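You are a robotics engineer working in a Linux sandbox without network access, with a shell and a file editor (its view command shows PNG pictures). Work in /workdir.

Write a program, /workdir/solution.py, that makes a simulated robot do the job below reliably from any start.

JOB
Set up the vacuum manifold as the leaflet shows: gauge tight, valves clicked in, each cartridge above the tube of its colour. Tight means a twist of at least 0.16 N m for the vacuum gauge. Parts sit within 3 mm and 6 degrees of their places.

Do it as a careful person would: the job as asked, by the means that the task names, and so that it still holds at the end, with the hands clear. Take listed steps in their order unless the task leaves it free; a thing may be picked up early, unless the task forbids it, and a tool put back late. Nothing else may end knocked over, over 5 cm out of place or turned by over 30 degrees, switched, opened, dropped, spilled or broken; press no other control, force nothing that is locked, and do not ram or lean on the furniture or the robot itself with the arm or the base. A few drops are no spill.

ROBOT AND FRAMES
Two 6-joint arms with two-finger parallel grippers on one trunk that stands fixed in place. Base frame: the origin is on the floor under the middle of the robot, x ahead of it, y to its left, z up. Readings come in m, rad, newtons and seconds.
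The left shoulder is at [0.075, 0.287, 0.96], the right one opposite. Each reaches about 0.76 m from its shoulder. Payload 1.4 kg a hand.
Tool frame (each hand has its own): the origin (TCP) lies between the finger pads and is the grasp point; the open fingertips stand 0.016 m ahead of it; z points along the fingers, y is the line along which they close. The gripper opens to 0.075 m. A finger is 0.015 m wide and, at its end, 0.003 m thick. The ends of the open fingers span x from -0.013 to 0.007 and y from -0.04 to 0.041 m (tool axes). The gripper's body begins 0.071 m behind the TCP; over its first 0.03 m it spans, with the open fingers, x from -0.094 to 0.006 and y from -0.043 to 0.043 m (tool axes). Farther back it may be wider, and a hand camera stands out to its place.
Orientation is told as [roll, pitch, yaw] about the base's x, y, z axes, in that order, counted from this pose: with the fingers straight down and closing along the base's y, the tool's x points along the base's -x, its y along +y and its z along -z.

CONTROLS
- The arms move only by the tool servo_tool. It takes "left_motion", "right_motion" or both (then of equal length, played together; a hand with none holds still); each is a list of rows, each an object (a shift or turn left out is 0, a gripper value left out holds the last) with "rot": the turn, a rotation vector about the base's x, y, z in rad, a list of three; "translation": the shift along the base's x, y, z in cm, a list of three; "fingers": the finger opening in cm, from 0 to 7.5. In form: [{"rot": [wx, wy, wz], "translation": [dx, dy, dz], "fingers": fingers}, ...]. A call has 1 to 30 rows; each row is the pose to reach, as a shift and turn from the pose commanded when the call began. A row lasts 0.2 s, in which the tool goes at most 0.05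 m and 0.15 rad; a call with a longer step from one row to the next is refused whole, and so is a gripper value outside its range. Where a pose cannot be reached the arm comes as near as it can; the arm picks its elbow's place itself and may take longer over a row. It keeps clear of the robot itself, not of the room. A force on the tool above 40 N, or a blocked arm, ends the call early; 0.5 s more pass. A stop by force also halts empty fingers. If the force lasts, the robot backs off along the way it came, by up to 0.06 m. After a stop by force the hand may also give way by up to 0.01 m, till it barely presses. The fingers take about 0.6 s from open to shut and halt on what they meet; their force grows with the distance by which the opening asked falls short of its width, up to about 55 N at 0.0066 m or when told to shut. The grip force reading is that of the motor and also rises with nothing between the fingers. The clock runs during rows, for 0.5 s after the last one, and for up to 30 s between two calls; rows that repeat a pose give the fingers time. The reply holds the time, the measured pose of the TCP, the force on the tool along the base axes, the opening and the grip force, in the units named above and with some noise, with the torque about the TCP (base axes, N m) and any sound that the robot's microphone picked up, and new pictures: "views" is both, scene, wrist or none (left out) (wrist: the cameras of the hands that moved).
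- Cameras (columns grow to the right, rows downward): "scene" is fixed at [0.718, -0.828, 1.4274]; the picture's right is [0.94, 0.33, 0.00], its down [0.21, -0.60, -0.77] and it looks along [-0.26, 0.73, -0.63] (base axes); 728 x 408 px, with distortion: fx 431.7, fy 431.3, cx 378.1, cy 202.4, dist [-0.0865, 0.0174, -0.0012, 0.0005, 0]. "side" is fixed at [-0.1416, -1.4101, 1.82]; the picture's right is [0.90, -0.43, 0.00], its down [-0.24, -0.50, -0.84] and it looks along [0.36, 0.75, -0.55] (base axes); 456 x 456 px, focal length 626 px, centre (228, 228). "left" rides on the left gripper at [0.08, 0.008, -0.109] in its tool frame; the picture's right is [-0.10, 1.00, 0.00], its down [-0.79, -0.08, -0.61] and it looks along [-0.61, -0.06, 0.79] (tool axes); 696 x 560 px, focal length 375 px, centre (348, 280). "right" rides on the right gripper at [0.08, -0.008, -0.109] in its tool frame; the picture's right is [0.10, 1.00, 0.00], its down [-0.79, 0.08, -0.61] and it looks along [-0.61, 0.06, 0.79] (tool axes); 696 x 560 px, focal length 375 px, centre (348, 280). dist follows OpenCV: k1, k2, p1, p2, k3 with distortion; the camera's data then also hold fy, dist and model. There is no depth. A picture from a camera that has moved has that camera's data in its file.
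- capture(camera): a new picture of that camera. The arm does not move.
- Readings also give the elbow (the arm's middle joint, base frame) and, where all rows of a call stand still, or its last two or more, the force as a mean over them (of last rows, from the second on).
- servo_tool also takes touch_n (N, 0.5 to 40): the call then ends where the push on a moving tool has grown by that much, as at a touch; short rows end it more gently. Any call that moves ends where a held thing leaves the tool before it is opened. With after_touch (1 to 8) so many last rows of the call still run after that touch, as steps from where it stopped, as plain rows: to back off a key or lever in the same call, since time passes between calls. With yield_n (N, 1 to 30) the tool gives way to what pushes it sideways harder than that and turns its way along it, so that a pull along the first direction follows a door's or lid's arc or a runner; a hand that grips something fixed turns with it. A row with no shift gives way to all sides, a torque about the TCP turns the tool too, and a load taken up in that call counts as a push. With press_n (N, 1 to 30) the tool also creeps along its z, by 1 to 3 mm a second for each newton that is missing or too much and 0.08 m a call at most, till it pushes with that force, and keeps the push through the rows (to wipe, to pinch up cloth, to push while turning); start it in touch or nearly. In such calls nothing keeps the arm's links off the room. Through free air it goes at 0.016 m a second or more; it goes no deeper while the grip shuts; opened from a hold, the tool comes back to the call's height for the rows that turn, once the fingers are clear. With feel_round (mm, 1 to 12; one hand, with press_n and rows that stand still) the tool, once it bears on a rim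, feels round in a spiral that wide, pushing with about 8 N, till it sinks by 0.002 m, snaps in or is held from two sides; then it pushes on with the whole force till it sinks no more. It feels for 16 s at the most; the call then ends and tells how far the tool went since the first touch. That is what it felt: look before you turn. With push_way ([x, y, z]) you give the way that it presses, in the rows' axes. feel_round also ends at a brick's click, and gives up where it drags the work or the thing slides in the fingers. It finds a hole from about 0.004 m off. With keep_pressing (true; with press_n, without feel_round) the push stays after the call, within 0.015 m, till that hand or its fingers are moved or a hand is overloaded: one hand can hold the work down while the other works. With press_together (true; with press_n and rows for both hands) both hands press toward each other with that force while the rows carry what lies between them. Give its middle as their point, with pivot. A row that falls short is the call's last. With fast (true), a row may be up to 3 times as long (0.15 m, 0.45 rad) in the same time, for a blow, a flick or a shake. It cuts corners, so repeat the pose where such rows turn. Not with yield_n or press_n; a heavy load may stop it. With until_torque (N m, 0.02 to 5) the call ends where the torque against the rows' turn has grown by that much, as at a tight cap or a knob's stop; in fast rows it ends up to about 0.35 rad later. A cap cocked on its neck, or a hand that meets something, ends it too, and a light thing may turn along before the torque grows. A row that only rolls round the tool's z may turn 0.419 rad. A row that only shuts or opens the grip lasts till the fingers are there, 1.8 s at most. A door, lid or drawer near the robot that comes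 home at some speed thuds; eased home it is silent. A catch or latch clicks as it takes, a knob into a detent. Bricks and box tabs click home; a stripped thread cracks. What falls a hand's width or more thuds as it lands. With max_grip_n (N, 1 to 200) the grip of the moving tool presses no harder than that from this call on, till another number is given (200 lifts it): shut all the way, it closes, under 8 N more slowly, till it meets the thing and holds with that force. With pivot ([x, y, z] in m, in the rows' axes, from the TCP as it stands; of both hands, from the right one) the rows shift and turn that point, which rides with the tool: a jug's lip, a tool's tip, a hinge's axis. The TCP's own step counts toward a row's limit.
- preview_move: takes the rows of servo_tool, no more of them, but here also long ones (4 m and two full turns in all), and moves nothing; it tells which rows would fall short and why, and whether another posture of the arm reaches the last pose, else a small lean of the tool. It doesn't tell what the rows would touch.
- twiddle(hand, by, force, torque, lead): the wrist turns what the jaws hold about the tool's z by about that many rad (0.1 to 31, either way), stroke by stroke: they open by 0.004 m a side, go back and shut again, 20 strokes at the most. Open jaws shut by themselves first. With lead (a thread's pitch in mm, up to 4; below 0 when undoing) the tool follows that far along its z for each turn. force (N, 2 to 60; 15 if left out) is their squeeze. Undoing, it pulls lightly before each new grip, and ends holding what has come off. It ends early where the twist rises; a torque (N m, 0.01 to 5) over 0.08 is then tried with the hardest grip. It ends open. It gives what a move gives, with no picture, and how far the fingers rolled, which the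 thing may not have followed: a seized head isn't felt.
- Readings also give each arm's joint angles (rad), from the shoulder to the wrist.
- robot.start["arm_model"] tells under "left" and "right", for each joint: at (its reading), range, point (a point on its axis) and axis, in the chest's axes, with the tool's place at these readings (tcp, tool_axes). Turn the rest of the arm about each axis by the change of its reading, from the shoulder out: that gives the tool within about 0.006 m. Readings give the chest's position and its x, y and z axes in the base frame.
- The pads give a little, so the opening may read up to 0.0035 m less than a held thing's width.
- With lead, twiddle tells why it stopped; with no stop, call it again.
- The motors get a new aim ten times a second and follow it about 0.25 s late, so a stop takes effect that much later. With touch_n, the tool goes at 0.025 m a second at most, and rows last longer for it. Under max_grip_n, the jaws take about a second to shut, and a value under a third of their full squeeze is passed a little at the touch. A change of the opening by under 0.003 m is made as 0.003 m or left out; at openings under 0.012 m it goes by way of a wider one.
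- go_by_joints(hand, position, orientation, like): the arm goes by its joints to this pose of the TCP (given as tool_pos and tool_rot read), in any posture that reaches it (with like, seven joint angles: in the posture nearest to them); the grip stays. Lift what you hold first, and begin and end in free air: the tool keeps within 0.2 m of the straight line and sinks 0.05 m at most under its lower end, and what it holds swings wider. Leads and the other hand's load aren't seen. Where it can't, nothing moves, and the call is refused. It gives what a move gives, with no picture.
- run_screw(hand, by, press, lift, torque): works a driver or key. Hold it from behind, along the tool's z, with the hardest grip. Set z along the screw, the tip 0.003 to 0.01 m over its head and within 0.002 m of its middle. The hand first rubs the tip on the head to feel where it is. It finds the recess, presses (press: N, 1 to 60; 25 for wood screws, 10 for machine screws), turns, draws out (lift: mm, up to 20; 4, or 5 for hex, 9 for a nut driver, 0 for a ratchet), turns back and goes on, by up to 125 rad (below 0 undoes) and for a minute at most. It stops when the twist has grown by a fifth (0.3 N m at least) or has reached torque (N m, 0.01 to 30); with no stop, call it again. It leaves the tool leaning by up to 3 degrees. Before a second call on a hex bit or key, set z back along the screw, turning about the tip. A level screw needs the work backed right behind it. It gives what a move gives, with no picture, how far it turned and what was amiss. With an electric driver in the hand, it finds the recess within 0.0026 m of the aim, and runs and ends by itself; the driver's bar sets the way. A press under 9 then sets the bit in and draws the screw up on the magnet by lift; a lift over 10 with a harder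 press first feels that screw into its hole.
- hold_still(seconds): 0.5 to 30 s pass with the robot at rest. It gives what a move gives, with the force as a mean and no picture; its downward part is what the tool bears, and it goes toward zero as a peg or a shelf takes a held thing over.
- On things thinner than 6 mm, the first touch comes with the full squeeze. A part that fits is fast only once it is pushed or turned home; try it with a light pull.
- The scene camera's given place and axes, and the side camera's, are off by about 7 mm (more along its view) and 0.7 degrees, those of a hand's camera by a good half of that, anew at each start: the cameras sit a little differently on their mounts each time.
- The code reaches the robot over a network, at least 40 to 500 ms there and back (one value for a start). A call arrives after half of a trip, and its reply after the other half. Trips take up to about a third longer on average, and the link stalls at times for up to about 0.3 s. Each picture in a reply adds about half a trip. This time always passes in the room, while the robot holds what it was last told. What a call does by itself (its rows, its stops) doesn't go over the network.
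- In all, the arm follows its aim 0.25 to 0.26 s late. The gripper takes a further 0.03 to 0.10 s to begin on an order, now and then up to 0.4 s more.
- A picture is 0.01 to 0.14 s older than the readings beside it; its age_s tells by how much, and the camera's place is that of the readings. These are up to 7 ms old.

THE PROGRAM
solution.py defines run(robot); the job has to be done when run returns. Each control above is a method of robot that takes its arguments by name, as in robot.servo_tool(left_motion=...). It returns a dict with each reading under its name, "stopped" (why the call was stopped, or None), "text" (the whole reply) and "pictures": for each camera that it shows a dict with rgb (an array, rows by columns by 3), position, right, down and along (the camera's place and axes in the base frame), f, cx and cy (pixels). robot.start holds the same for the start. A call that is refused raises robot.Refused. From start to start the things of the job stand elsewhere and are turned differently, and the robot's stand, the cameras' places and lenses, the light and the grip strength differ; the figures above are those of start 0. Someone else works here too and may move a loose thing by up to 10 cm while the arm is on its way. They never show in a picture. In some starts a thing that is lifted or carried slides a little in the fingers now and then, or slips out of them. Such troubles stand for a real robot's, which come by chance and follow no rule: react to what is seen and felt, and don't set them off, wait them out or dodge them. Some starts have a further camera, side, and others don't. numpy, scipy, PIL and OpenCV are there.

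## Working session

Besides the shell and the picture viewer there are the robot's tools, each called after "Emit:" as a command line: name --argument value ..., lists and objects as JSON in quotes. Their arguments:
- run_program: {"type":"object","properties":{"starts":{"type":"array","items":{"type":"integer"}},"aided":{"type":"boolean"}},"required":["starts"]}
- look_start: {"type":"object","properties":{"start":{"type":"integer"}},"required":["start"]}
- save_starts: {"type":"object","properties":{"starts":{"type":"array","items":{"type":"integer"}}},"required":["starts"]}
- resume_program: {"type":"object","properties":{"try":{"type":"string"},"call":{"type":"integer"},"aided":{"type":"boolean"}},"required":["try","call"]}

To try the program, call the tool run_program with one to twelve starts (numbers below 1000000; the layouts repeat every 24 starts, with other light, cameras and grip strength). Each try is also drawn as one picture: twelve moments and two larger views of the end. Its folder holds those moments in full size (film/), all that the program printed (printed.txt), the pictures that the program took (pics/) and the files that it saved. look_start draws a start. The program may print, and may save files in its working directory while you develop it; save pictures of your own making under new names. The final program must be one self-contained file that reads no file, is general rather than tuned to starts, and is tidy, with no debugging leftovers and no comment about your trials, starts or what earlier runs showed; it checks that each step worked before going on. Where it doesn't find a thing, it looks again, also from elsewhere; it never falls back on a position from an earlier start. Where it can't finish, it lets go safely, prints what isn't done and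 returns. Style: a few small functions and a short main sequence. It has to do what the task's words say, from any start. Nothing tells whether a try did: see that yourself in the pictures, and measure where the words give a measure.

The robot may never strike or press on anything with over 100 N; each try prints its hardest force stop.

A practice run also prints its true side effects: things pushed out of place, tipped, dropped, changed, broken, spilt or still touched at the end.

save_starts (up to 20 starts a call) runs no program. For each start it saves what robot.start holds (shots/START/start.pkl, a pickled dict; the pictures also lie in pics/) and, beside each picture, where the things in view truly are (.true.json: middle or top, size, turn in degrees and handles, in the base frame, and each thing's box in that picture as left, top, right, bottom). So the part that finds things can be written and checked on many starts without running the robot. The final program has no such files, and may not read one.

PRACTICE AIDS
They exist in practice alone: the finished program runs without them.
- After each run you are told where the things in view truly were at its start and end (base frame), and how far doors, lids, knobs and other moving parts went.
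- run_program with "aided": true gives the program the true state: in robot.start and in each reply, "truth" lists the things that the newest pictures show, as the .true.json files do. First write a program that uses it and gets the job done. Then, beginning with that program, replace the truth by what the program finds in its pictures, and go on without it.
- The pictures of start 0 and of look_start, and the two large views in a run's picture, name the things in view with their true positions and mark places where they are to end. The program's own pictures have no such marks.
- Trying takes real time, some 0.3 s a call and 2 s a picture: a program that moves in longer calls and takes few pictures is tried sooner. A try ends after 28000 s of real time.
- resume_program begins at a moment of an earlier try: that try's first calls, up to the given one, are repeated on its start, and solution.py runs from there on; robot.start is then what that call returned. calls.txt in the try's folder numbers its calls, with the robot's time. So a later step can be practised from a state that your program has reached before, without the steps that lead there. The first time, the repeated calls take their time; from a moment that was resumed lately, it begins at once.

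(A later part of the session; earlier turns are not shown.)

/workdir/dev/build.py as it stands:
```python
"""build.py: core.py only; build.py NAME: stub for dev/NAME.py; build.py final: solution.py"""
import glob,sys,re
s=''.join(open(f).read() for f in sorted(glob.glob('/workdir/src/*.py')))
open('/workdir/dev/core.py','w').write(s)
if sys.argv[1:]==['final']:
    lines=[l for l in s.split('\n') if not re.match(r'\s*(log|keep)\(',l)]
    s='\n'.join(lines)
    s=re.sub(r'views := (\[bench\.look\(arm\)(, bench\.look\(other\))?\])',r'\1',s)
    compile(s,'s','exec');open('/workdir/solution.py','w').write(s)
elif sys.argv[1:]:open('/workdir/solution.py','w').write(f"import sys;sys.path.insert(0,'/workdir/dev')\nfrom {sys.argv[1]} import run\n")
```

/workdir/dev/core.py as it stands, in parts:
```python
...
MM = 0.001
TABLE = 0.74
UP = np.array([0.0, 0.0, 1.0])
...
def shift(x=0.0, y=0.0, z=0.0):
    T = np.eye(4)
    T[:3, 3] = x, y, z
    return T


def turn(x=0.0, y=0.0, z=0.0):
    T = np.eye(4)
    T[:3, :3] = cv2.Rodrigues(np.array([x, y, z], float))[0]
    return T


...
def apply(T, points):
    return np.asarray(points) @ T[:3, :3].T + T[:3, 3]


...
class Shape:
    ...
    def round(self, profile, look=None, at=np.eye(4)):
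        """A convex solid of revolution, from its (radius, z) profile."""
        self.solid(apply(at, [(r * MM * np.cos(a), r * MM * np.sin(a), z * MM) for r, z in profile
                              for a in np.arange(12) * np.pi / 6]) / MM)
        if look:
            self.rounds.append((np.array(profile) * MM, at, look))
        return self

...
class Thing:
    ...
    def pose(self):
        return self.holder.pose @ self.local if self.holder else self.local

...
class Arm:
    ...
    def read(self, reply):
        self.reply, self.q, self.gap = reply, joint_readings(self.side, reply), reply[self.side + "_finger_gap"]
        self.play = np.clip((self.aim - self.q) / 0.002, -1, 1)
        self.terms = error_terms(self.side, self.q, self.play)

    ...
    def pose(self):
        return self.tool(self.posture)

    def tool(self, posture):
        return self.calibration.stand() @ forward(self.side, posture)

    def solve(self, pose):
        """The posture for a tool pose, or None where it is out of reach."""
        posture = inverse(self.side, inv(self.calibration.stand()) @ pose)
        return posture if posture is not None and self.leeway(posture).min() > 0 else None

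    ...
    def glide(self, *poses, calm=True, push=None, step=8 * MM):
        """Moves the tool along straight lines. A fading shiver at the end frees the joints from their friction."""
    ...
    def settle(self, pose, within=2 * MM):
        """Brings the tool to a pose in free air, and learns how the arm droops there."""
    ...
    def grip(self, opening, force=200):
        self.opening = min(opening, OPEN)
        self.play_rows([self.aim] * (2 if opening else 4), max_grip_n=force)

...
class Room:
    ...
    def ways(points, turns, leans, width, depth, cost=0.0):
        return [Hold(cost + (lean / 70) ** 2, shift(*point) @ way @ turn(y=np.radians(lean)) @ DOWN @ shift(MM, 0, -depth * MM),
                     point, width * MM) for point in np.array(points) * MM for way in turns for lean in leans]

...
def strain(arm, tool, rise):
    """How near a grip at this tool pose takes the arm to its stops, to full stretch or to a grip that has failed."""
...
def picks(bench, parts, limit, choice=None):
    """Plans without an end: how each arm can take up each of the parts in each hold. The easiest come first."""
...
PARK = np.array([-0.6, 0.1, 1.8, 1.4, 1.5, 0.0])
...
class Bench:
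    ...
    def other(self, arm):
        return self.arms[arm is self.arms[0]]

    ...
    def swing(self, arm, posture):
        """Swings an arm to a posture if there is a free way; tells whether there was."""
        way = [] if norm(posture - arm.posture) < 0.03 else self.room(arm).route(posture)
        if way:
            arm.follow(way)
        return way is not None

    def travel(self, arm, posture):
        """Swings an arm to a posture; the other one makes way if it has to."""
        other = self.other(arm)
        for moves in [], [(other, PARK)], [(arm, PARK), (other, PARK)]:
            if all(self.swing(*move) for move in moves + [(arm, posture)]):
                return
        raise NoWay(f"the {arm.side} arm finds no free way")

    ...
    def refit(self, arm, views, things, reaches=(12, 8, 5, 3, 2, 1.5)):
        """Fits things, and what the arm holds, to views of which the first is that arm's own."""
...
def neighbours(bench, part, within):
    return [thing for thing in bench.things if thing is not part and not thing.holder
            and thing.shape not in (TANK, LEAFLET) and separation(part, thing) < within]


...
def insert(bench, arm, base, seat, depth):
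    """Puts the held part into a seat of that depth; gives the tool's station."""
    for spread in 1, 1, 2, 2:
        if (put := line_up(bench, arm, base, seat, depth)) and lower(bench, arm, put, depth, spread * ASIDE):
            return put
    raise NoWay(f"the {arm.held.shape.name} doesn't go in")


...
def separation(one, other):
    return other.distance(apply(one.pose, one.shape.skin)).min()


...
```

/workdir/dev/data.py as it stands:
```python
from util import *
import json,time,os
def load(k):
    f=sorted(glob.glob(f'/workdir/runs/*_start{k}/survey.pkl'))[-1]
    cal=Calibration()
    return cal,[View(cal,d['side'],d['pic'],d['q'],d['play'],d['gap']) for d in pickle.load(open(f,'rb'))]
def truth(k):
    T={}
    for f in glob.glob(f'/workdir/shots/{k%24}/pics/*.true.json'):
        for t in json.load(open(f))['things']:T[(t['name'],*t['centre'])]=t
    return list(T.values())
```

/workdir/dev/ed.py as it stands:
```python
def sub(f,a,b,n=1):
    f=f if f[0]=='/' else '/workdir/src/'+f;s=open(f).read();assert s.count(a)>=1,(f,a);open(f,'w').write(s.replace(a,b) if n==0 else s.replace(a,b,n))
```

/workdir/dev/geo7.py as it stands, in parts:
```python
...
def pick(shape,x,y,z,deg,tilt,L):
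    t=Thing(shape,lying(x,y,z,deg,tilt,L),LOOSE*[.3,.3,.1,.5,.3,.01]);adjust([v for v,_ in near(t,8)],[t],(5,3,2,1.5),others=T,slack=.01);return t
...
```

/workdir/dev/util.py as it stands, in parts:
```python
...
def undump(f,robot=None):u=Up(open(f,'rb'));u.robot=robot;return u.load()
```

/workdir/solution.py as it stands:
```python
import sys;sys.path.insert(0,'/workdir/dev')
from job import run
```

```bash
cd /workdir; cp -r src src_bak_1400; cat dev/ed.py; cat > /tmp/e.py <<'E'
import sys;sys.path.insert(0,'/workdir/dev')
from ed import sub
sub('g_grasp','''        endwise = [turn(x=np.pi / 2), turn(x=-np.pi / 2)]
        return (ways([(0, 0, 21)], level, leans, 14, 9) + ways([(0, 0, 24)], level, upright, 14, 9)
                + ways([(0, y, 15.5) for y in (-5, 5)], endwise, range(-120, -59, 15), 31, 9, 6))
''','''        endwise = partial(ways, turns=[turn(x=s * np.pi / 2) @ turn(y=-np.pi / 2) for s in (1, -1)], width=31, depth=9)
        return (ways([(0, 0, 21)], level, leans, 14, 9) + ways([(0, 0, 24)], level, upright, 14, 9)
                + endwise([(0, 0, 15.5)], leans=range(-60, 61, 15), cost=6)
                + endwise([(0, -4, 15.5), (0, 4, 15.5)], leans=range(-30, 31, 15), cost=8))
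''')
sub('g_grasp','''def pinches(shape, pose, hold, askew):''','''def fingertips(tool, opening):
    return apply(tool, [(x * MM, y * (opening / 2 + 2.2 * MM), 16 * MM) for x in (-4, 6) for y in (1, -1)])


def pinches(shape, pose, hold, askew):''')
sub('g_grasp','''    tips = np.array([(x, y * (hold.width / 2 + 2.2 * MM), 16 * MM) for x in (-4 * MM, 6 * MM) for y in (1, -1)])
''','''    tips = fingertips(np.eye(4), hold.width)
''')
sub('i_handling','''        arm.settle(tool, 1.5 * MM)
    except Trouble:''','''        sunk = max(TABLE - fingertips(tool, arm.opening)[:, 2].min(), 0)
        arm.settle(shift(z=sunk) @ tool, 1.5 * MM)
        if sunk > 2 * MM:
            arm.glide(tool, push=(-2 * UP, 16 * MM * UP))
    except Trouble:''')
sub('i_handling','''    arm.glide(tool, calm=False)
    arm.grip(opening)''','''    with suppress(NoWay):
        arm.glide(tool, calm=False)
    arm.grip(opening)''')
sub('j_job','''    bench.travel(bench.other(arm), PARK)
    room = bench.room(arm)''','''    bench.swing(bench.other(arm), PARK)
    room = bench.room(arm)''')
E
python3 /tmp/e.py; python3 dev/build.py; cd dev; cat > t.py <<'E'
from data import *
core.log=lambda *a,**k:0
for f in ('040_start21/fit0644','040_start22/fit0548','036_start5/fit0474','036_start0/fit0380','036_start11/fit0456','036_start6/fit0324'):
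    b,arm,views,things,tr=undump('/workdir/runs/%s.pkl'%f)
    b.refit(arm,views,things)
    v=things[0]
    print(f,v.centre,v.pose[:3,2],[(t.shape.name,round(separation(v,t)/MM)) for t in neighbours(b,v,.04)])
    for a in b.arms:a.failed=[]
    t0=time.time();P=picks(b,[v],25);print(time.time()-t0)
    for p in sorted(P,key=lambda p:p.pick.cost)[:4]:
        q=p.room.arm.solve(p.pick.tool)
        print('  ',p.room.arm.side,round(p.cost,1),round(p.pick.cost,1),p.hold.point,p.pick.tool[:3,2].round(2),p.pick.tool[:3,1].round(2),round(p.pick.opening,3),round(p.pick.short,4),q.round(2),round(strain(p.room.arm,p.pick.tool,.025),1))
E
OMP_NUM_THREADS=1 python3 t.py
```

```text
def sub(f,a,b,n=1):
    f=f if f[0]=='/' else '/workdir/src/'+f;s=open(f).read();assert s.count(a)>=1,(f,a);open(f,'w').write(s.replace(a,b) if n==0 else s.replace(a,b,n))
040_start21/fit0644 [ 0.6936 -0.0584  0.7468] [ 0.104  -0.9946 -0.    ] [('green cartridge', 8)]
0.9323527812957764
   right 13.3 12.2 [0.    0.    0.021] [ 0.54  0.18 -0.82] [ 0.84 -0.12  0.53] 0.031 0.0049 [0.28 1.45 0.55 0.54 1.54 1.93] 4.1
040_start22/fit0548 [0.6437 0.0129 0.7468] [ 0.7403 -0.6722  0.    ] []
0.8796124458312988
   right 16.8 14.3 [0.    0.    0.021] [ 0.59  0.14 -0.8 ] [-0.57 -0.63 -0.53] 0.026 0.005 [ 0.6   1.47  0.54  0.53  1.78 -1.77] 4.3
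036_start5/fit0474 [ 0.6881 -0.1188  0.7468] [-0.324  -0.9461  0.    ] []
0.9440395832061768
   right 11.6 10.7 [0.    0.    0.021] [ 0.51  0.38 -0.77] [ 0.84 -0.07  0.53] 0.031 0.0052 [0.12 1.34 0.84 0.35 1.25 1.76] 0.9
   right 12.0 10.9 [0.    0.    0.021] [ 0.53  0.21 -0.82] [ 0.84 -0.07  0.53] 0.031 0.0048 [0.17 1.3  0.86 0.39 1.45 1.79] 0.9
   right 12.9 11.2 [0.    0.    0.021] [ 0.53 -0.05 -0.85] [ 0.84 -0.07  0.53] 0.031 0.0041 [0.26 1.33 0.73 0.56 1.75 1.86] 1.6
036_start0/fit0380 [0.6623 0.2974 0.7468] [ 0.0813 -0.9967 -0.    ] []
1.1920135021209717
   left 10.6 1.7 [ 0.     -0.005   0.0155] [ 0.5   0.04 -0.87] [-0.08  1.    0.  ] 0.045 0.0026 [0.01 1.34 0.65 0.65 1.62 0.08] 1.7
   left 7.5 4.0 [0.    0.    0.021] [ 0.44 -0.48 -0.76] [0.83 0.53 0.14] 0.04 0.0049 [-0.09  1.34  0.69  0.65  1.03 -1.  ] 1.2
   left 7.1 4.6 [0.    0.    0.021] [ 0.35 -0.24 -0.9 ] [-0.91 -0.31 -0.28] 0.033 0.0028 [-0.13  1.4   0.62  0.8   1.28  1.76] 2.3
   left 7.0 4.7 [0.    0.    0.021] [ 0.41 -0.23 -0.88] [0.91 0.07 0.41] 0.028 0.0048 [ 0.02  1.25  0.85  0.62  1.35 -1.48] 0.7
036_start11/fit0456 [ 0.582  -0.4361  0.7468] [-0.5965  0.8026 -0.    ] [('stand', 0)]
2.255030870437622
   right 12.4 4.2 [ 0.     -0.005   0.0155] [ 0.28 -0.09 -0.96] [-0.15  0.98 -0.14] 0.06 0.0038 [-0.2   1.22  0.81  0.83  1.61 -0.38] 0.6
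   right 14.2 5.3 [ 0.     -0.005   0.0155] [ 0.49  0.07 -0.87] [-0.15  0.99 -0.  ] 0.058 0.0026 [-0.29  1.01  1.26  0.39  1.36 -0.39] 0.1
036_start6/fit0324 [ 0.5894 -0.2729  0.7469] [ 0.2488  0.9686 -0.    ] [('stand', 3)]
2.0731253623962402
   right 8.8 0.6 [ 0.     -0.005   0.0155] [ 0.25 -0.06 -0.97] [ 0.25  0.97 -0.  ] 0.045 0.0012 [0.05 1.21 0.8  0.88 1.65 0.29] 0.6
   right 9.7 0.8 [ 0.     -0.005   0.0155] [ 0.44 -0.24 -0.87] [ 0.48  0.88 -0.  ] 0.051 0.0025 [0.11 0.98 1.32 0.4  1.86 0.54] 0.1
   right 9.3 1.1 [0.     0.005  0.0155] [ 0.23 -0.12 -0.97] [ 0.48  0.88 -0.  ] 0.051 0.0012 [0.06 1.17 0.89 0.86 1.71 0.54] 0.4
   right 11.0 2.1 [0.     0.005  0.0155] [ 0.44 -0.24 -0.87] [ 0.48  0.88 -0.  ] 0.051 0.0025 [0.11 0.94 1.39 0.37 1.86 0.54] 0.1Traceback (most recent call last):
  File "/tmp/e.py", line 3, in <module>
    sub('g_grasp','''        endwise = [turn(x=np.pi / 2), turn(x=-np.pi / 2)]
    ~~~^^^^^^^^^^^^^^^^^^^^^^^^^^^^^^^^^^^^^^^^^^^^^^^^^^^^^^^^^^^^^^^^^^^^^^^
            return (ways([(0, 0, 21)], level, leans, 14, 9) + ways([(0, 0, 24)], level, upright, 14, 9)
            ^^^^^^^^^^^^^^^^^^^^^^^^^^^^^^^^^^^^^^^^^^^^^^^^^^^^^^^^^^^^^^^^^^^^^^^^^^^^^^^^^^^^^^^^^^^
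    ...<4 lines>...
                    + endwise([(0, -4, 15.5), (0, 4, 15.5)], leans=range(-30, 31, 15), cost=8))
                    ^^^^^^^^^^^^^^^^^^^^^^^^^^^^^^^^^^^^^^^^^^^^^^^^^^^^^^^^^^^^^^^^^^^^^^^^^^^
    ''')
    ^^^^
  File "/workdir/dev/ed.py", line 2, in sub
    f=f if f[0]=='/' else '/workdir/src/'+f;s=open(f).read();assert s.count(a)>=1,(f,a);open(f,'w').write(s.replace(a,b) if n==0 else s.replace(a,b,n))
                                              ~~~~^^^
FileNotFoundError: [Errno 2] No such file or directory: '/workdir/src/g_grasp'
```

```bash
cd /workdir; cat > dev/ed.py <<'E'
def sub(f,a,b,n=1):
    f=f if f[0]=='/' else '/workdir/src/'+f+'.py'*(not f.endswith('.py'));s=open(f).read();assert s.count(a)>=1,(f,a);open(f,'w').write(s.replace(a,b) if n==0 else s.replace(a,b,n))
E
python3 /tmp/e.py && python3 dev/build.py; cd dev; OMP_NUM_THREADS=1 python3 t.py
```

```text
040_start21/fit0644 [ 0.6936 -0.0584  0.7468] [ 0.104  -0.9946 -0.    ] [('green cartridge', 8)]
1.3597476482391357
   right 13.3 12.2 [0.    0.    0.021] [ 0.54  0.18 -0.82] [ 0.84 -0.12  0.53] 0.031 0.0049 [0.28 1.45 0.55 0.54 1.54 1.93] 4.1
040_start22/fit0548 [0.6437 0.0129 0.7468] [ 0.7403 -0.6722  0.    ] []
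1.3073546886444092
   right 11.6 5.2 [0.     0.     0.0155] [ 0.59  0.39 -0.71] [-0.56  0.83 -0.  ] 0.049 0.0036 [ 0.46  1.43  0.58  0.37  1.48 -0.09] 2.6
   right 16.8 14.3 [0.    0.    0.021] [ 0.59  0.14 -0.8 ] [-0.57 -0.63 -0.53] 0.026 0.005 [ 0.6   1.47  0.54  0.53  1.78 -1.77] 4.3
036_start5/fit0474 [ 0.6881 -0.1188  0.7468] [-0.324  -0.9461  0.    ] []
1.5490527153015137
   right 8.0 1.6 [0.     0.     0.0155] [ 0.7  -0.06 -0.71] [ 0.09  1.   -0.  ] 0.051 0.0036 [0.34 1.36 0.68 0.37 1.86 0.31] 1.0
   right 11.6 10.7 [0.    0.    0.021] [ 0.51  0.38 -0.77] [ 0.84 -0.07  0.53] 0.031 0.0052 [0.12 1.34 0.84 0.35 1.25 1.76] 0.9
   right 12.0 10.9 [0.    0.    0.021] [ 0.53  0.21 -0.82] [ 0.84 -0.07  0.53] 0.031 0.0048 [0.17 1.3  0.86 0.39 1.45 1.79] 0.9
   right 12.9 11.2 [0.    0.    0.021] [ 0.53 -0.05 -0.85] [ 0.84 -0.07  0.53] 0.031 0.0041 [0.26 1.33 0.73 0.56 1.75 1.86] 1.6
036_start0/fit0380 [0.6623 0.2974 0.7468] [ 0.0813 -0.9967 -0.    ] []
1.542095422744751
   left 6.5 0.1 [0.     0.     0.0155] [ 0.7   0.06 -0.71] [-0.08  1.    0.  ] 0.045 0.0037 [0.02 1.1  1.26 0.01 1.64 0.07] 0.1
   left 10.3 2.1 [ 0.     -0.004   0.0155] [ 0.5   0.04 -0.87] [-0.08  1.    0.  ] 0.045 0.0026 [0.01 1.35 0.63 0.66 1.62 0.08] 2.1
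   left 7.5 4.0 [0.    0.    0.021] [ 0.44 -0.48 -0.76] [0.83 0.53 0.14] 0.04 0.0049 [-0.09  1.34  0.69  0.65  1.03 -1.  ] 1.2
   left 7.1 4.6 [0.    0.    0.021] [ 0.35 -0.24 -0.9 ] [-0.91 -0.31 -0.28] 0.033 0.0028 [-0.13  1.4   0.62  0.8   1.28  1.76] 2.3
036_start11/fit0456 [ 0.582  -0.4361  0.7468] [-0.5965  0.8026 -0.    ] [('stand', 0)]
2.5206351280212402
   right 12.4 4.3 [ 0.     -0.004   0.0155] [ 0.28 -0.09 -0.96] [-0.15  0.98 -0.14] 0.053 0.0038 [-0.2   1.21  0.82  0.83  1.61 -0.38] 0.5
   right 12.5 6.5 [0.     0.     0.0155] [ 0.26  0.04 -0.97] [-0.15  0.99 -0.  ] 0.06 0.0013 [-0.25  1.3   0.64  0.97  1.47 -0.39] 2.4
036_start6/fit0324 [ 0.5894 -0.2729  0.7469] [ 0.2488  0.9686 -0.    ] [('stand', 3)]
2.3577880859375
   right 8.6 0.6 [ 0.     -0.004   0.0155] [ 0.25 -0.06 -0.97] [ 0.25  0.97 -0.  ] 0.045 0.0012 [0.05 1.21 0.81 0.87 1.65 0.3 ] 0.6
   right 8.9 0.8 [ 0.     -0.004   0.0155] [ 0.44 -0.24 -0.87] [ 0.48  0.88 -0.  ] 0.051 0.0025 [0.11 0.97 1.33 0.4  1.86 0.54] 0.1
   right 7.0 0.8 [0.     0.     0.0155] [ 0.44 -0.24 -0.87] [ 0.48  0.88 -0.  ] 0.051 0.0025 [0.11 0.96 1.36 0.38 1.86 0.54] 0.1
   right 9.1 1.0 [0.     0.004  0.0155] [ 0.23 -0.12 -0.97] [ 0.48  0.88 -0.  ] 0.051 0.0012 [0.06 1.17 0.88 0.86 1.71 0.54] 0.4
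```

```bash
cd /workdir; cat src/b_shapes.py | sed -n 60,114p; cat src/d_vision2.py src/d_vision3.py
```

```text
            points = np.vstack([corners] + [mesh(corners[face], step / 2) for face in ConvexHull(corners).simplices])
            patches += [corners, points[np.unique((points / step).round(), axis=0, return_index=True)[1]]]
        return np.unique(np.vstack(patches), axis=0)

    def may_hide(self, eye, points):
        rays, middle = points - eye, self.bounds.mean(0) - eye
        along = (rays @ middle / (rays ** 2).sum(1)).clip(0, 1)
        return not self.clear and (norm(rays * along[:, None] - middle, axis=1) < norm(np.ptp(self.bounds, axis=0)) / 2).any()

    def edges(self, eye, step):
        """Yields points, tangents, outward directions and the look of the edges seen from eye."""
        for a, b, faces, look in self.lines:
            facing = faces @ unit(eye - (a + b) / 2)
            if facing.max() > 0.05 and norm(b - a) > step:
                points, out = np.linspace(a, b, 2 * int(norm(b - a) / step) + 1)[1::2], faces.sum(0)
                top = faces[:, 2].argmax()
                if look != "light":
                    yield points, b - a, out, look if facing.min() < 0 else "any"
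                elif faces[top, 2] > 0.4 and facing[top] > 0.05:
                    yield points, b - a, out - (out @ faces[top]) * faces[top], look
        for centre, radius, look in self.rings:
            out = circle(max(10, int(2 * np.pi * radius / step)))
            if unit(eye - centre)[2] > 0.2:
                yield centre + radius * out, np.cross(UP, out), out, look
        for profile, at, look in self.rounds:
            for points, tangents, out in outline(profile, apply(inv(at), eye), step):
                yield apply(at, points), tangents @ at[:3, :3].T, out @ at[:3, :3].T, look


def mesh(triangle, step):
    count = int(norm(np.ptp(triangle, axis=0)) / step) + 1
    return np.array([(i, j, count - i - j) for i in range(count + 1) for j in range(count + 1 - i)]) @ triangle / count


def circle(count):
    angles = np.arange(count) * 2 * np.pi / count
    return np.column_stack([np.cos(angles), np.sin(angles), 0 * angles])


def outline(profile, eye, step):
    """The silhouette of a convex solid of revolution: its flanks and parts of its rims."""
    slopes = [(0, -1)] + [unit(np.array([z1 - z0, r0 - r1])) for (r0, z0), (r1, z1) in zip(profile, profile[1:])] + [(0, 1)]
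    for (r0, z0), (r1, z1), (nr, nz) in zip(profile, profile[1:], slopes[1:]):
        cosine = (r0 - nz / nr * (eye[2] - z0)) / max(np.hypot(eye[0], eye[1]), 1e-9)
        for way in (1, -1) if abs(cosine) < 1 else ():
            angle = heading(eye) + way * np.arccos(cosine)
            out = np.array([np.cos(angle), np.sin(angle), 0])
            a, b = r0 * out + z0 * UP, r1 * out + z1 * UP
            yield np.linspace(a, b, 2 * max(1, int(norm(b - a) / step)) + 1)[1::2], b - a, nr * out + nz * UP
    for (r, z), below, above in zip(profile, slopes, slopes[1:]):
        out = circle(max(10, int(2 * np.pi * r / step)))
        points = r * out + z * UP
        one, other = (nr * out + nz * UP for nr, nz in (below, above))
        rim = ((eye - points) * one).sum(1) * ((eye - points) * other).sum(1) < 0
        yield points[rim], np.cross(UP, out)[rim], (one + other)[rim]


# ---------------------------------------------------------------- searching the table

BENCH, BACKDROP = np.array([[0.2, -0.62], [0.8, 0.62]]), np.array([[0.55, -0.45], [0.84, 0.5]])
DECKS = {STAND: 20 * MM, COVER: 34 * MM, RACK: 4 * MM}


def slopes(views, looks, z, area, grid, others):
    """The mean gradient of each channel over the level plane z, as the views show it."""
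    x, y = np.meshgrid(*(np.arange(a, b, grid, dtype=np.float32) for a, b in area.T), indexing="ij")
    totals, weight = {look: np.zeros((2, *x.shape), np.float32) for look in looks}, np.full(x.shape, 0.5, np.float32)
    for view in views:
        H = np.array([[view.f, 0, view.centre[0]], [0, view.f, view.centre[1]], [0, 0, 1]]) @ (
            inv(view.camera) @ shift(*area[0], z))[:3, [1, 0, 3]] * [grid, grid, 1]
        warp = dict(M=H, dsize=x.shape[::-1], flags=cv2.INTER_LINEAR | cv2.WARP_INVERSE_MAP)
        ex, ey, ez = (view.camera[:3, 3] - z * UP).astype(np.float32)
        shown = cv2.erode(cv2.warpPerspective(view.free & view.beside(others, z), **warp), None)
        shown = shown / (1 + ((x - ex) ** 2 + (y - ey) ** 2) / ez ** 2)
        if shown.any():
            rgb = cv2.GaussianBlur(cv2.warpPerspective(cv2.blur(view.rgb, (2, 2), anchor=(0, 0)), **warp).astype(np.float32), (0, 0), 0.7)
            for look, total in totals.items():
                slope = np.array(np.gradient(channel(rgb, look))) / (channel(rgb, "light") + 20)
                total += shown * slope / np.sqrt((slope ** 2).sum(0) + 0.06 ** 2)
            weight += shown
    return {look: total / weight for look, total in totals.items()}


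def top_outline(shape, rest):
    """The main level of the edges of a resting shape, seen from above: points, inward directions, looks."""
    edges = [(apply(rest, p), np.broadcast_to(-out, p.shape) @ rest[:3, :3].T, [look] * len(p))
             for p, _, out, look in shape.edges(apply(inv(rest), 9 * UP), 2 * MM) if look != "any" and len(p)]
    points, inward, looks = (np.concatenate(part) for part in zip(*edges))
    level = (np.abs(points[:, 2] - np.median(points[:, 2])) < 12 * MM) & ((looks != "dark") | (shape is not GAUGE))
    return points[level], unit(inward[level, :2]), looks[level]


def proposals(views, shape, rest, area, others):
    """The likeliest poses of a shape that lies like rest, shifted and turned on the table."""
    points, inward, looks = top_outline(shape, rest)
    size = norm(points[:, :2], axis=1).max()
    grid = np.clip(size / 18, 1.5 * MM, 3 * MM)
    maps, half = slopes(views, set(looks), np.median(points[:, 2]), area, grid, others), int(size / grid) + 2
    best = yaws = np.zeros_like(maps[looks[0]][0])
    for yaw in np.linspace(0, 2 * np.pi, 1 if shape is GAUGE else max(30, 5 * half // 2), endpoint=False):
        R, score = turn(z=yaw)[:2, :2], 0
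        cells = (points[:, :2] @ R.T / grid).round().astype(int) + half
        for look, axis in itertools.product(maps, (0, 1)):
            kernel = np.zeros((2 * half + 1, 2 * half + 1), np.float32)
            np.add.at(kernel, tuple(cells[looks == look].T), (inward[looks == look] @ R.T)[:, axis] / len(cells))
            score = score + cv2.filter2D(maps[look][axis], -1, kernel, borderType=cv2.BORDER_CONSTANT)
        if shape in SLIM:
            onward = (1.6 * size / grid * R[:, 0]).round().astype(int)
            score = score - np.minimum(*(np.roll(cv2.dilate(score, None), way * onward, (0, 1)) for way in (1, -1))).clip(0)
        yaws, best = np.where(score > best, yaw, yaws), np.maximum(score, best)
    peaks = np.argwhere((best == cv2.dilate(best, np.ones((9, 9)))) & (best > 0.08))
    peaks = sorted(map(tuple, peaks), key=lambda cell: -best[cell])
    return (shift(*(area[0] + grid * np.array(cell))) @ turn(z=yaws[cell]) for cell in peaks)


def resting(shape, z=TABLE):
    """The pose in which a shape lies at the origin, on a level surface."""
    if shape not in SLIM:
        return shift(z=z)
    radius, length = (6.8 * MM, 40 * MM) if shape is VALVE else (8 * MM, shape.bounds[1, 2])
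    return shift(z=z + radius) @ turn(y=np.pi / 2 - 0.032 * (shape in CARTRIDGES)) @ shift(z=-length / 2)


def fitted(views, thing, others, reaches=(7, 5, 3, 2, 1.5)):
    """The thing, fitted to the views that show most of it."""
    points = apply(thing.pose, thing.shape.skin[::1 + len(thing.shape.skin) // 40])
    merits = {view: view.shows(points, others).mean() ** 2 / norm(view.camera[:3, 3] - thing.centre) for view in views}
    thing.match = thing.seen = 0
    if best := sorted(filter(merits.get, views), key=merits.get)[-7:]:
        adjust(best, [thing], reaches, others, slack=0.5)
    return thing


def overlap(thing, others):
    """The part of a thing's axis that runs inside another thing."""
    points = apply(thing.pose, np.outer(np.linspace(0.1, 0.9, 12), thing.shape.bounds[1] * UP))
    return max([np.mean(other.distance(points, MM) < 0) for other in others], default=0)


def lying(views, shape, others, area, z, doubt, count):
    """Where the views show such a shape lying at height z."""
    rest = resting(shape, z)
    ways = (Thing(shape, place @ turn(z=yaw) @ rest, doubt) for place in proposals(views, shape, rest, area, others)
            for yaw in (0, np.pi))
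    free = (thing for thing in ways if overlap(thing, others) < 0.4)
    return [fitted(views, thing, others) for thing in itertools.islice(free, 2 * count)]


def standing(views, shape, others):
    """Where they show it upright in a hole of the stand."""
    holes = SLOTS if shape in TUBES else [shift(x * MM, y * MM, 10 * MM) for x, y in STAND_HOLES]
    ways = [Thing(shape, stand.pose @ hole, SEATED) for stand in others if stand.shape is STAND for hole in holes]
    return [fitted(views, thing, others, (3, 2, 1.5)) for thing in ways if overlap(thing, others) < 0.4]


def freedom(shape):
    return LOOSE if shape in SLIM and shape is not VALVE else UPRIGHT


def search(views, shape, others, last_seen):
    """Where things of this shape are now: as last seen, on the table, in the stand, or on top of another thing."""
    doubt, count = freedom(shape), len(last_seen)
    places = [lambda: lying(views, shape, others, BACKDROP if shape is LEAFLET else BENCH, TABLE, doubt, 3 + 2 * count)]
    if shape in SLIM:
        places.insert(shape not in TUBES, lambda: standing(views, shape, others))
    for other in others if shape in SLIM or shape is GAUGE else ():
        if other.shape in DECKS:
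            area = other.centre[:2] + np.array([[-0.15], [0.15]])
            places.append(partial(lying, views, shape, others, area, other.pose[2, 3] + DECKS[other.shape], LOOSE, 3))
    ways = [fitted(views, Thing(shape, pose, doubt), others) for pose in last_seen]
    for place in places:
        ways, found = sorted(ways + place(), key=lambda thing: -thing.match), []
        for thing in ways:
            if thing.match > (0.58 if shape is VALVE else 0.42) and len(found) < count and overlap(thing, others + found) < 0.3:
                found.append(thing)
        if len(found) == count and found[-1].match > 0.55:
            break
    return found


def calibrate(views):
    """Learns the arms' errors from the first views; gives the big parts."""
    shared, things = shared_features(views), []
    adjust(views, [], (40, 20, 10, 5, 3, 2, 1.5), shared=shared, calibrate=True)
    for shape in COVER, RACK, TANK, STAND:
        for thing in sorted(lying(views, shape, things, BENCH, TABLE, UNSURE, 2), key=lambda thing: -thing.match)[:1]:
            things.append(Thing(shape, shift(*thing.pose[:2, 3], TABLE) @ turn(z=heading(thing.pose[:3, 0]))))
    adjust(views, things, (14, 10, 7, 5, 3, 2, 1.5), shared=shared, calibrate=True)
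    return [thing for thing in things if thing.match > 0.45]
```

```bash
cd /workdir; cat src/d_vision.py
```

```text
# ---------------------------------------------------------------- pictures

HUES = {"red": (0.82, -0.40, -0.42), "yellow": (0.55, 0.24, -0.79), "green": (-0.50, 0.81, -0.31),
        "blue": (-0.62, -0.15, 0.77), "purple": (0.20, -0.78, 0.58)}
STAND_DOUBT = np.array([1e-4, 1e-4, 0.01, 0.02, 0.02, 1e-4])
MOUNT_DOUBT = np.r_[0.003, 0.003, 0.006, [0.006] * 3]
OFFSET_DOUBT = np.array([0.04, 0.02, 0.02, 0.08, 0.04, 0.04])
SAG_DOUBT = np.array([0.003, 0.001, 0.002, 0.008, 0.008, 0.008])
PLAY_DOUBT = np.full(6, 0.002)
RESIDUE_DOUBT = np.full(6, 0.0012)


class Calibration:
    """How the robot truly stands against its readings: its lean, the cameras' mounts, the joints' errors."""

    doubt = np.r_[STAND_DOUBT, np.tile(np.r_[MOUNT_DOUBT, OFFSET_DOUBT, SAG_DOUBT, PLAY_DOUBT], 2)]
    first = {"left": 6, "right": 30}

    def __init__(self):
        self.values = np.zeros(len(self.doubt))

    def stand(self):
        return nudge(self.values[:6])

    def mount(self, side):
        return MOUNTS[side] @ nudge(self.values[self.first[side]:][:6])

    def error(self, side, terms):
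        return terms @ self.values[self.first[side] + 6:][:18]


def error_terms(side, q, play):
    return np.hstack([np.eye(6), np.diag(gravity(side, q)), np.diag(play)])


class View:
    """A hand camera's picture with the arm's joint readings."""

    def __init__(self, calibration, side, picture, q, play, gap):
        self.calibration, self.side, self.gap = calibration, side, gap
        self.rgb, self.f = cv2.GaussianBlur(balanced(np.asarray(picture["rgb"])), (0, 0), 0.6), picture["f"]
        self.centre = np.array([picture["cx"], picture["cy"]]) - 0.5
        self.q, self.terms, self.residue, self.blockers = q, error_terms(side, q, play), np.zeros(6), []
        self.fingers = [Thing(FINGERS[s], shift(y=s * gap / 2), FIXED, holder=self) for s in (1, -1)]
        self.update()

    def update(self):
        self.joints = self.q + self.calibration.error(self.side, self.terms) + self.residue
        self.pose = self.calibration.stand() @ forward(self.side, self.joints)
        self.camera = self.pose @ self.calibration.mount(self.side)

    def project(self, points):
        p = apply(inv(self.camera), points)
        return p[..., :2] / np.maximum(p[..., 2:], 0.01) * self.f + self.centre

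    def rays(self, pixels):
        return unit(np.column_stack([(pixels - self.centre) / self.f, np.ones(len(pixels))]) @ self.camera[:3, :3].T)

    def shows(self, points, others=(), held=False):
        """Which of the points are in the picture, and hidden by neither the hand nor the other things."""
        pixels = self.project(points)
        shown = ((pixels > 3) & (pixels < np.array(self.rgb.shape[1::-1]) - 4)).all(-1)
        if not held:
            shown[shown] = self.free[tuple(pixels[shown].astype(int).T[::-1])] > 0
        for other in [*others, *self.blockers, *self.fingers * held]:
            shown[shown] = ~other.hides(self.camera[:3, 3], points[shown])
        return shown

    def sample(self, pixels):
        x, y = np.moveaxis(pixels.astype(np.float32), -1, 0)
        return cv2.remap(self.rgb, x, y, cv2.INTER_LINEAR, borderMode=cv2.BORDER_REPLICATE).astype(np.float32)

    def beside(self, things, above=0.0):
        """The mask of where the things' solids that rise above a height are not."""
        mask = np.ones(self.rgb.shape[:2], np.uint8)
        for thing in things:
            for corners in (apply(thing.pose, corners) for _, corners in thing.shape.solids if not thing.shape.clear):
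                if corners[:, 2].max() > above and apply(inv(self.camera), corners)[:, 2].max() > 0:
                    cv2.fillConvexPoly(mask, cv2.convexHull(self.project(corners).astype(np.int32)), 0)
        return mask

    @cached_property
    def free(self):
        """Where the hand itself doesn't hide the scene."""
        return cv2.erode(self.beside(self.fingers + [Thing(PALM, self.pose)]), np.ones((9, 9), np.uint8))


def channel(rgb, look):
    r, g, b = cv2.split(rgb)
    if look in HUES:
        along, across = (cv2.transform(rgb, np.array([way])) for way in (HUES[look], unit(np.cross(HUES[look], [1, 1, 1]))))
        return np.maximum(along - 1.1 * np.abs(across), 0)
    return cv2.min(cv2.min(r, g), b) - 2 * cv2.max(cv2.max(r, g), b) if look == "dark" else (r + g + b) / 3


def balanced(rgb):
    """The picture without its colour cast: most of what is bright in it is grey or white."""
    pixels = rgb[::4, ::4].reshape(-1, 3) + 1.0
    grey = pixels.mean(1, keepdims=True)
    cast = np.median((pixels / grey)[grey[:, 0] >= np.percentile(grey, 60)], axis=0)
    return cv2.transform(rgb, np.diag(1 / cast))


# ---------------------------------------------------------------- fitting shapes to pictures

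FIXED = np.full(6, 1e-6)
UPRIGHT = np.array([0.02, 0.02, 0.0002, 0.001, 0.001, 0.2])
UNSURE = np.array([0.02, 0.02, 0.01, 0.02, 0.02, 0.2])
SEATED = np.array([0.001, 0.001, 0.001, 0.02, 0.02, 0.01])
SNUG = np.array([0.0003, 0.0003, 0.0003, 0.005, 0.005, 0.001])
KNOWN = np.array([0.001, 0.001, 0.0002, 0.001, 0.001, 0.004])
LOOSE = np.array([0.01, 0.01, 0.01, 0.15, 0.15, 0.15])


class Thing:
    """A shape with its pose: in the base frame, or in that of the tool or thing that holds it."""

    lost = fast = False
    match = seen = 0
    place = source = None

    def __init__(self, shape, local, doubt=UPRIGHT, holder=None):
        self.shape, self.local, self.doubt, self.holder = shape, local, doubt, holder

    @property
    def mounted(self):
        return isinstance(self.holder, Thing)

    @property
    def root(self):
        return self.holder.root if self.mounted else self

    @property
    def pose(self):
        return self.holder.pose @ self.local if self.holder else self.local

    @property
    def centre(self):
        return apply(self.pose, self.shape.bounds.mean(0))

    def lose(self):
        self.local, self.holder, self.lost, self.fast = self.pose, None, True, False

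    def distance(self, points, reach=0.05):
        """How far the points are from its solids, up to reach; below zero inside."""
        points, distances = apply(inv(self.pose), points), np.full(len(points), reach)
        near = ((points > self.shape.bounds[0] - reach) & (points < self.shape.bounds[1] + reach)).all(1)
        for planes, _ in self.shape.solids if near.any() else ():
            distances[near] = np.minimum(distances[near], (planes[:, :3] @ points[near].T + planes[:, 3:]).max(0))
        return distances

    def rate(self, matches, looks):
        """Notes how much of its edges the pictures bear out; each look counts about alike."""
        counts = {look: np.sum(looks == look) for look in set(looks)}
        weights = np.array([1 / (counts[look] + 0.03 * len(looks)) for look in looks])
        self.seen, self.match = len(looks), weights @ matches / max(weights.sum(), 1e-9)

    def hides(self, eye, points):
        back = inv(self.pose)
        eye, points = apply(back, eye), apply(back, points)
        hidden = np.zeros(len(points), bool)
        for planes, _ in self.shape.solids if self.shape.may_hide(eye, points) else ():
            start = points @ planes[:, :3].T + planes[:, 3] + 0.15 * MM
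            rate = (eye - points) @ planes[:, :3].T
            cross = -start / np.where(np.abs(rate) < 1e-9, 1e-9, rate)
            hidden |= np.where(rate < 0, cross, 0).max(1).clip(0) < np.where(rate >= 0, cross, 1).min(1).clip(max=1)
        return hidden


def visible_edges(view, thing, others):
    """Points on the thing's edges that the view shows, their inward normals in the picture, their looks."""
    T, eye = thing.pose, view.camera[:3, 3]
    step = 3.5 * norm(T[:3, 3] - eye) / view.f
    parts = [(np.hstack(np.broadcast_arrays(p, t, o)), [look] * len(p))
             for p, t, o, look in thing.shape.edges(apply(inv(T), eye), step)]
    rows = np.vstack([np.zeros((0, 9))] + [p[0] for p in parts])
    looks = np.array([look for p in parts for look in p[1]], str)
    points = apply(T, rows[:, :3])
    pixels = view.project(points)
    along, out = (view.project(points + 1e-4 * unit(rows[:, k:k + 3]) @ T[:3, :3].T) - pixels for k in (3, 6))
    normals = unit(along[:, ::-1] * [1, -1])
    normals *= -np.sign((normals * out).sum(1))[:, None]
    keep = view.shows(points, {thing, *others}, thing.holder is view)
    if thing.shape is VALVE:
        keep &= ~thing.hides(eye, points + 0.04 * unit(points - eye) + 0.7 * MM * unit(rows[:, 6:]) @ T[:3, :3].T)
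    return points[keep], normals[keep], looks[keep]


def edge_offsets(view, points, normals, looks, reach):
    """How far along its normal the picture shows each edge, and how distinct it is (0 to 1)."""
    steps = np.arange(-np.ceil(reach) - 2, np.ceil(reach) + 2.1, 0.5)
    offsets, strengths = np.zeros(len(points)), np.zeros(len(points))
    for look in set(looks):
        k = looks == look
        line = view.project(points[k])[:, None] + normals[k, None] * steps[:, None]
        aside = normals[k, None, ::-1] * [1, -1]
        rgb = sum(view.sample(line + d * aside) for d in (-1, 0, 1)) / 3
        values, level = channel(rgb, look), channel(rgb, "light") + 20
        slope, contrast = ((v[:, 3:-1] - v[:, 1:-3]) / np.sqrt(level[:, 2:-2] * 100) for v in (values, level))
        if look == "any":
            slope = np.abs(slope)
        if look in HUES:
            tinting = cv2.filter2D(values / level, -1, np.array([[-1, -1, 0, 0, 0, 0, 0, 1, 1]]), borderType=cv2.BORDER_REPLICATE)
            slope += 0.3 * np.abs(contrast) * np.clip(tinting[:, 2:-2] / 0.2, 0, 1)
        peaks = (slope[:, 1:-1] >= slope[:, :-2]) & (slope[:, 1:-1] > slope[:, 2:])
        merit = peaks * np.minimum(slope[:, 1:-1], 0.25) * np.exp(-(steps[3:-3] / (reach + 0.5)) ** 2)
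        best, row = merit.argmax(1), np.arange(k.sum())
        a, b, c = (slope[row, best + i] for i in range(3))
        offsets[k] = steps[3:-3][best] + 0.25 * np.clip((c - a) / np.maximum(2 * b - a - c, 1e-6), -1, 1)
        strengths[k] = (merit.max(1) > 0) * np.clip((b - 0.015) / 0.04, 0, 1)
    return offsets, strengths


def edge_equations(view, thing, others, reach):
    """Equations for the thing's motion against the camera: rows, misses (px), weights and matches."""
    points, normals, looks = visible_edges(view, thing, others)
    if thing.shape.clear:
        apart = cv2.erode(view.beside(others), None, iterations=int(reach) + 3)
        keep = (looks != "any") | (apart[tuple(view.project(points).astype(int).T[::-1])] > 0)
        points, normals, looks = points[keep], normals[keep], looks[keep]
    offsets, strengths = edge_offsets(view, points, normals, looks, reach)
    p = apply(inv(view.camera), points)
    slope = np.column_stack([normals, -(normals * p[:, :2]).sum(1) / p[:, 2]]) * view.f / p[:, 2:]
    slope = slope @ view.camera[:3, :3].T
    weights = strengths * np.where(looks == "any", 0.4, 1) * min(1, 150 / max(len(points), 1))
    return np.hstack([slope, np.cross(points, slope)]), offsets, weights, strengths * (np.abs(offsets) < 1.3), looks


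def link_equations(one, other, pixels, other_pixels):
    """The same for features that two views share: their rays have to meet."""
    a, b = one.rays(pixels), other.rays(other_pixels)
    base, across = other.camera[:3, 3] - one.camera[:3, 3], np.cross(a, b)
    depth = ((np.cross(base, b) * across).sum(1) / (across ** 2).sum(1).clip(1e-6)).clip(0.15, 2)
    slope = unit(across) * one.f / depth[:, None] / 1.5
    points = one.camera[:3, 3] + a * depth[:, None]
    return np.hstack([slope, np.cross(points, slope)]), slope @ base, np.full(len(a), min(1, 30 / len(a)))


def adjust(views, things, reaches=(6, 4, 3, 2, 1.5, 1.5), others=(), shared=(), calibrate=False, slack=1.0):
    """Fits the things' poses, the views' residues and, if asked, the arms' calibrations to the pictures."""
    calibrations = [views[0].calibration] if calibrate else []
    doubts = ([(c, c.doubt) for c in calibrations] + [(v, RESIDUE_DOUBT * slack) for v in views]
              + [(t, t.doubt) for t in things])
    ends = np.cumsum([len(doubt) for _, doubt in doubts])
    span = {owner: slice(end - len(doubt), end) for (owner, doubt), end in zip(doubts, ends)}
    prior = 1 / np.concatenate([doubt for _, doubt in doubts]) ** 2
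    x = np.concatenate([c.values for c in calibrations] + [v.residue for v in views] + [np.zeros(6 * len(things))])
    pivots = {t: np.eye(4) if isinstance(t.holder, View) else shift(*apply(t.local, t.shape.bounds.mean(0))) for t in things}
    guesses = {thing: inv(pivots[thing]) @ thing.local for thing in things}

    def motion(owner, camera=False):
        """How the tool or camera of a view, or a thing, moves with the unknowns."""
        M = np.zeros((6, len(x)))
        if isinstance(owner, Thing):
            M = motion(owner.holder) if owner.holder in span or isinstance(owner.holder, Thing) else M
            if owner in span:
                M[:, span[owner]] = adjoint(owner.pose @ inv(owner.local) @ pivots[owner])
            return M
        M[:, span[owner]] = S = adjoint(owner.calibration.stand()) @ screws(owner.side, owner.joints)
        if calibrate:
            first = Calibration.first[owner.side]
            M[:, :6], M[:, first:first + 24] = np.eye(6), np.hstack([adjoint(owner.camera) * camera, S @ owner.terms])
        return M

    for reach in reaches:
        cameras = {view: motion(view, True) for view in views}
        blocks = [(cameras[a] - cameras[b], *link_equations(a, b, *pixels)) for a, b, *pixels in shared]
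        for thing in things:
            found = {view: edge_equations(view, thing, [*things, *others], reach) for view in views}
            blocks += [(motion(thing) - cameras[view], *equations[:3]) for view, equations in found.items()]
            thing.rate(*(np.concatenate([equations[k] for equations in found.values()]) for k in (3, 4)))
        for view in views if calibrate else ():
            blocks += [(motion(finger) - cameras[view], *edge_equations(view, finger, (), 2 * reach)[:3])
                       for finger in view.fingers]
        step = robust_step(blocks, prior, x, 0.2 + 0.25 * reach)
        x = x + step
        for calibration in calibrations:
            calibration.values = x[span[calibration]]
        for view in views:
            view.residue = x[span[view]]
            view.update()
        for thing in things:
            thing.local = pivots[thing] @ nudge(x[span[thing]]) @ guesses[thing]


def robust_step(blocks, prior, x, spread):
    step = np.zeros(len(x))
    for width in (3 * spread, 1.7 * spread, spread, spread):
        H, g = np.diag(prior), -prior * x
        for M, rows, misses, weights in blocks:
            w = weights / (1 + ((misses - rows @ (M @ step)) / width) ** 2) ** 1.5 / (2 * spread) ** 2
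            H += M.T @ ((rows.T * w) @ rows) @ M
            g += M.T @ (rows.T @ (w * misses))
        step = np.linalg.solve(H, g)
    return step


def alternative(views, thing, guess, others):
    """The same thing, fitted from another first guess."""
    way = Thing(thing.shape, guess, thing.doubt, thing.holder)
    adjust(views, [way], (10, 7, 4, 2, 1.5), [other for other in others if other is not thing], slack=3)
    return way


def stem_match(views, valve, others):
    """How well the views bear out a valve's stem; nan where they hardly show it."""
    matches = []
    for view in views:
        edges = visible_edges(view, valve, others)
        stem = apply(inv(valve.pose), edges[0])[:, 2] < 8.9 * MM
        offsets, strengths = edge_offsets(view, *(column[stem] for column in edges), 2.5)
        matches += list(strengths * (np.abs(offsets) < 1.3))
    return np.mean(matches) if len(matches) > 5 else np.nan


def check_ends(views, valve, others):
    """Takes a valve as lying end for end if its stem is clearly at the other end."""
    others = [other for other in others if other is not valve]
    if (match := stem_match(views, valve, others)) < 0.5:
        way = alternative(views, valve, valve.local @ shift(z=40 * MM) @ turn(x=np.pi), others)
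        if stem_match(views, way, others) > match + 0.45:
            log("flipped")
            valve.local, valve.match = way.local, way.match


def shared_features(views):
    """Pairs of views with the pixels of the features that both show."""
    sift, found, pairs = cv2.SIFT_create(1500, contrastThreshold=0.015), [], []
    for view in views:
        keys, codes = sift.detectAndCompute(cv2.cvtColor(view.rgb, cv2.COLOR_RGB2GRAY), cv2.erode(view.free, np.ones((25, 25))))
        if len(keys) > 20:
            found.append((view, np.array([key.pt for key in keys]) - 0.25, np.sqrt(codes / codes.sum(1, keepdims=True))))
    for (one, here, codes), (other, there, other_codes) in itertools.combinations(found, 2):
        distance = np.sqrt(np.maximum(2 - 2 * codes @ other_codes.T, 0))
        best, (first, second) = distance.argmin(1), np.partition(distance, 1, axis=1)[:, :2].T
        good = (first < 0.8 * second) & (distance.argmin(0)[best] == np.arange(len(best)))
        a, b = here[good], there[best[good]]
        near = np.abs(link_equations(one, other, a, b)[1]) < 50 if len(a) else []
        if np.sum(near) >= 12:
            a, b = a[near], b[near]
            _, good = cv2.findEssentialMat(a, b, one.f, tuple(one.centre), cv2.RANSAC, 0.99, 1.0, 200)
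            if good is not None and good.sum() >= 10:
                pairs.append((one, other, a[good.ravel() > 0], b[good.ravel() > 0]))
    return pairs
```

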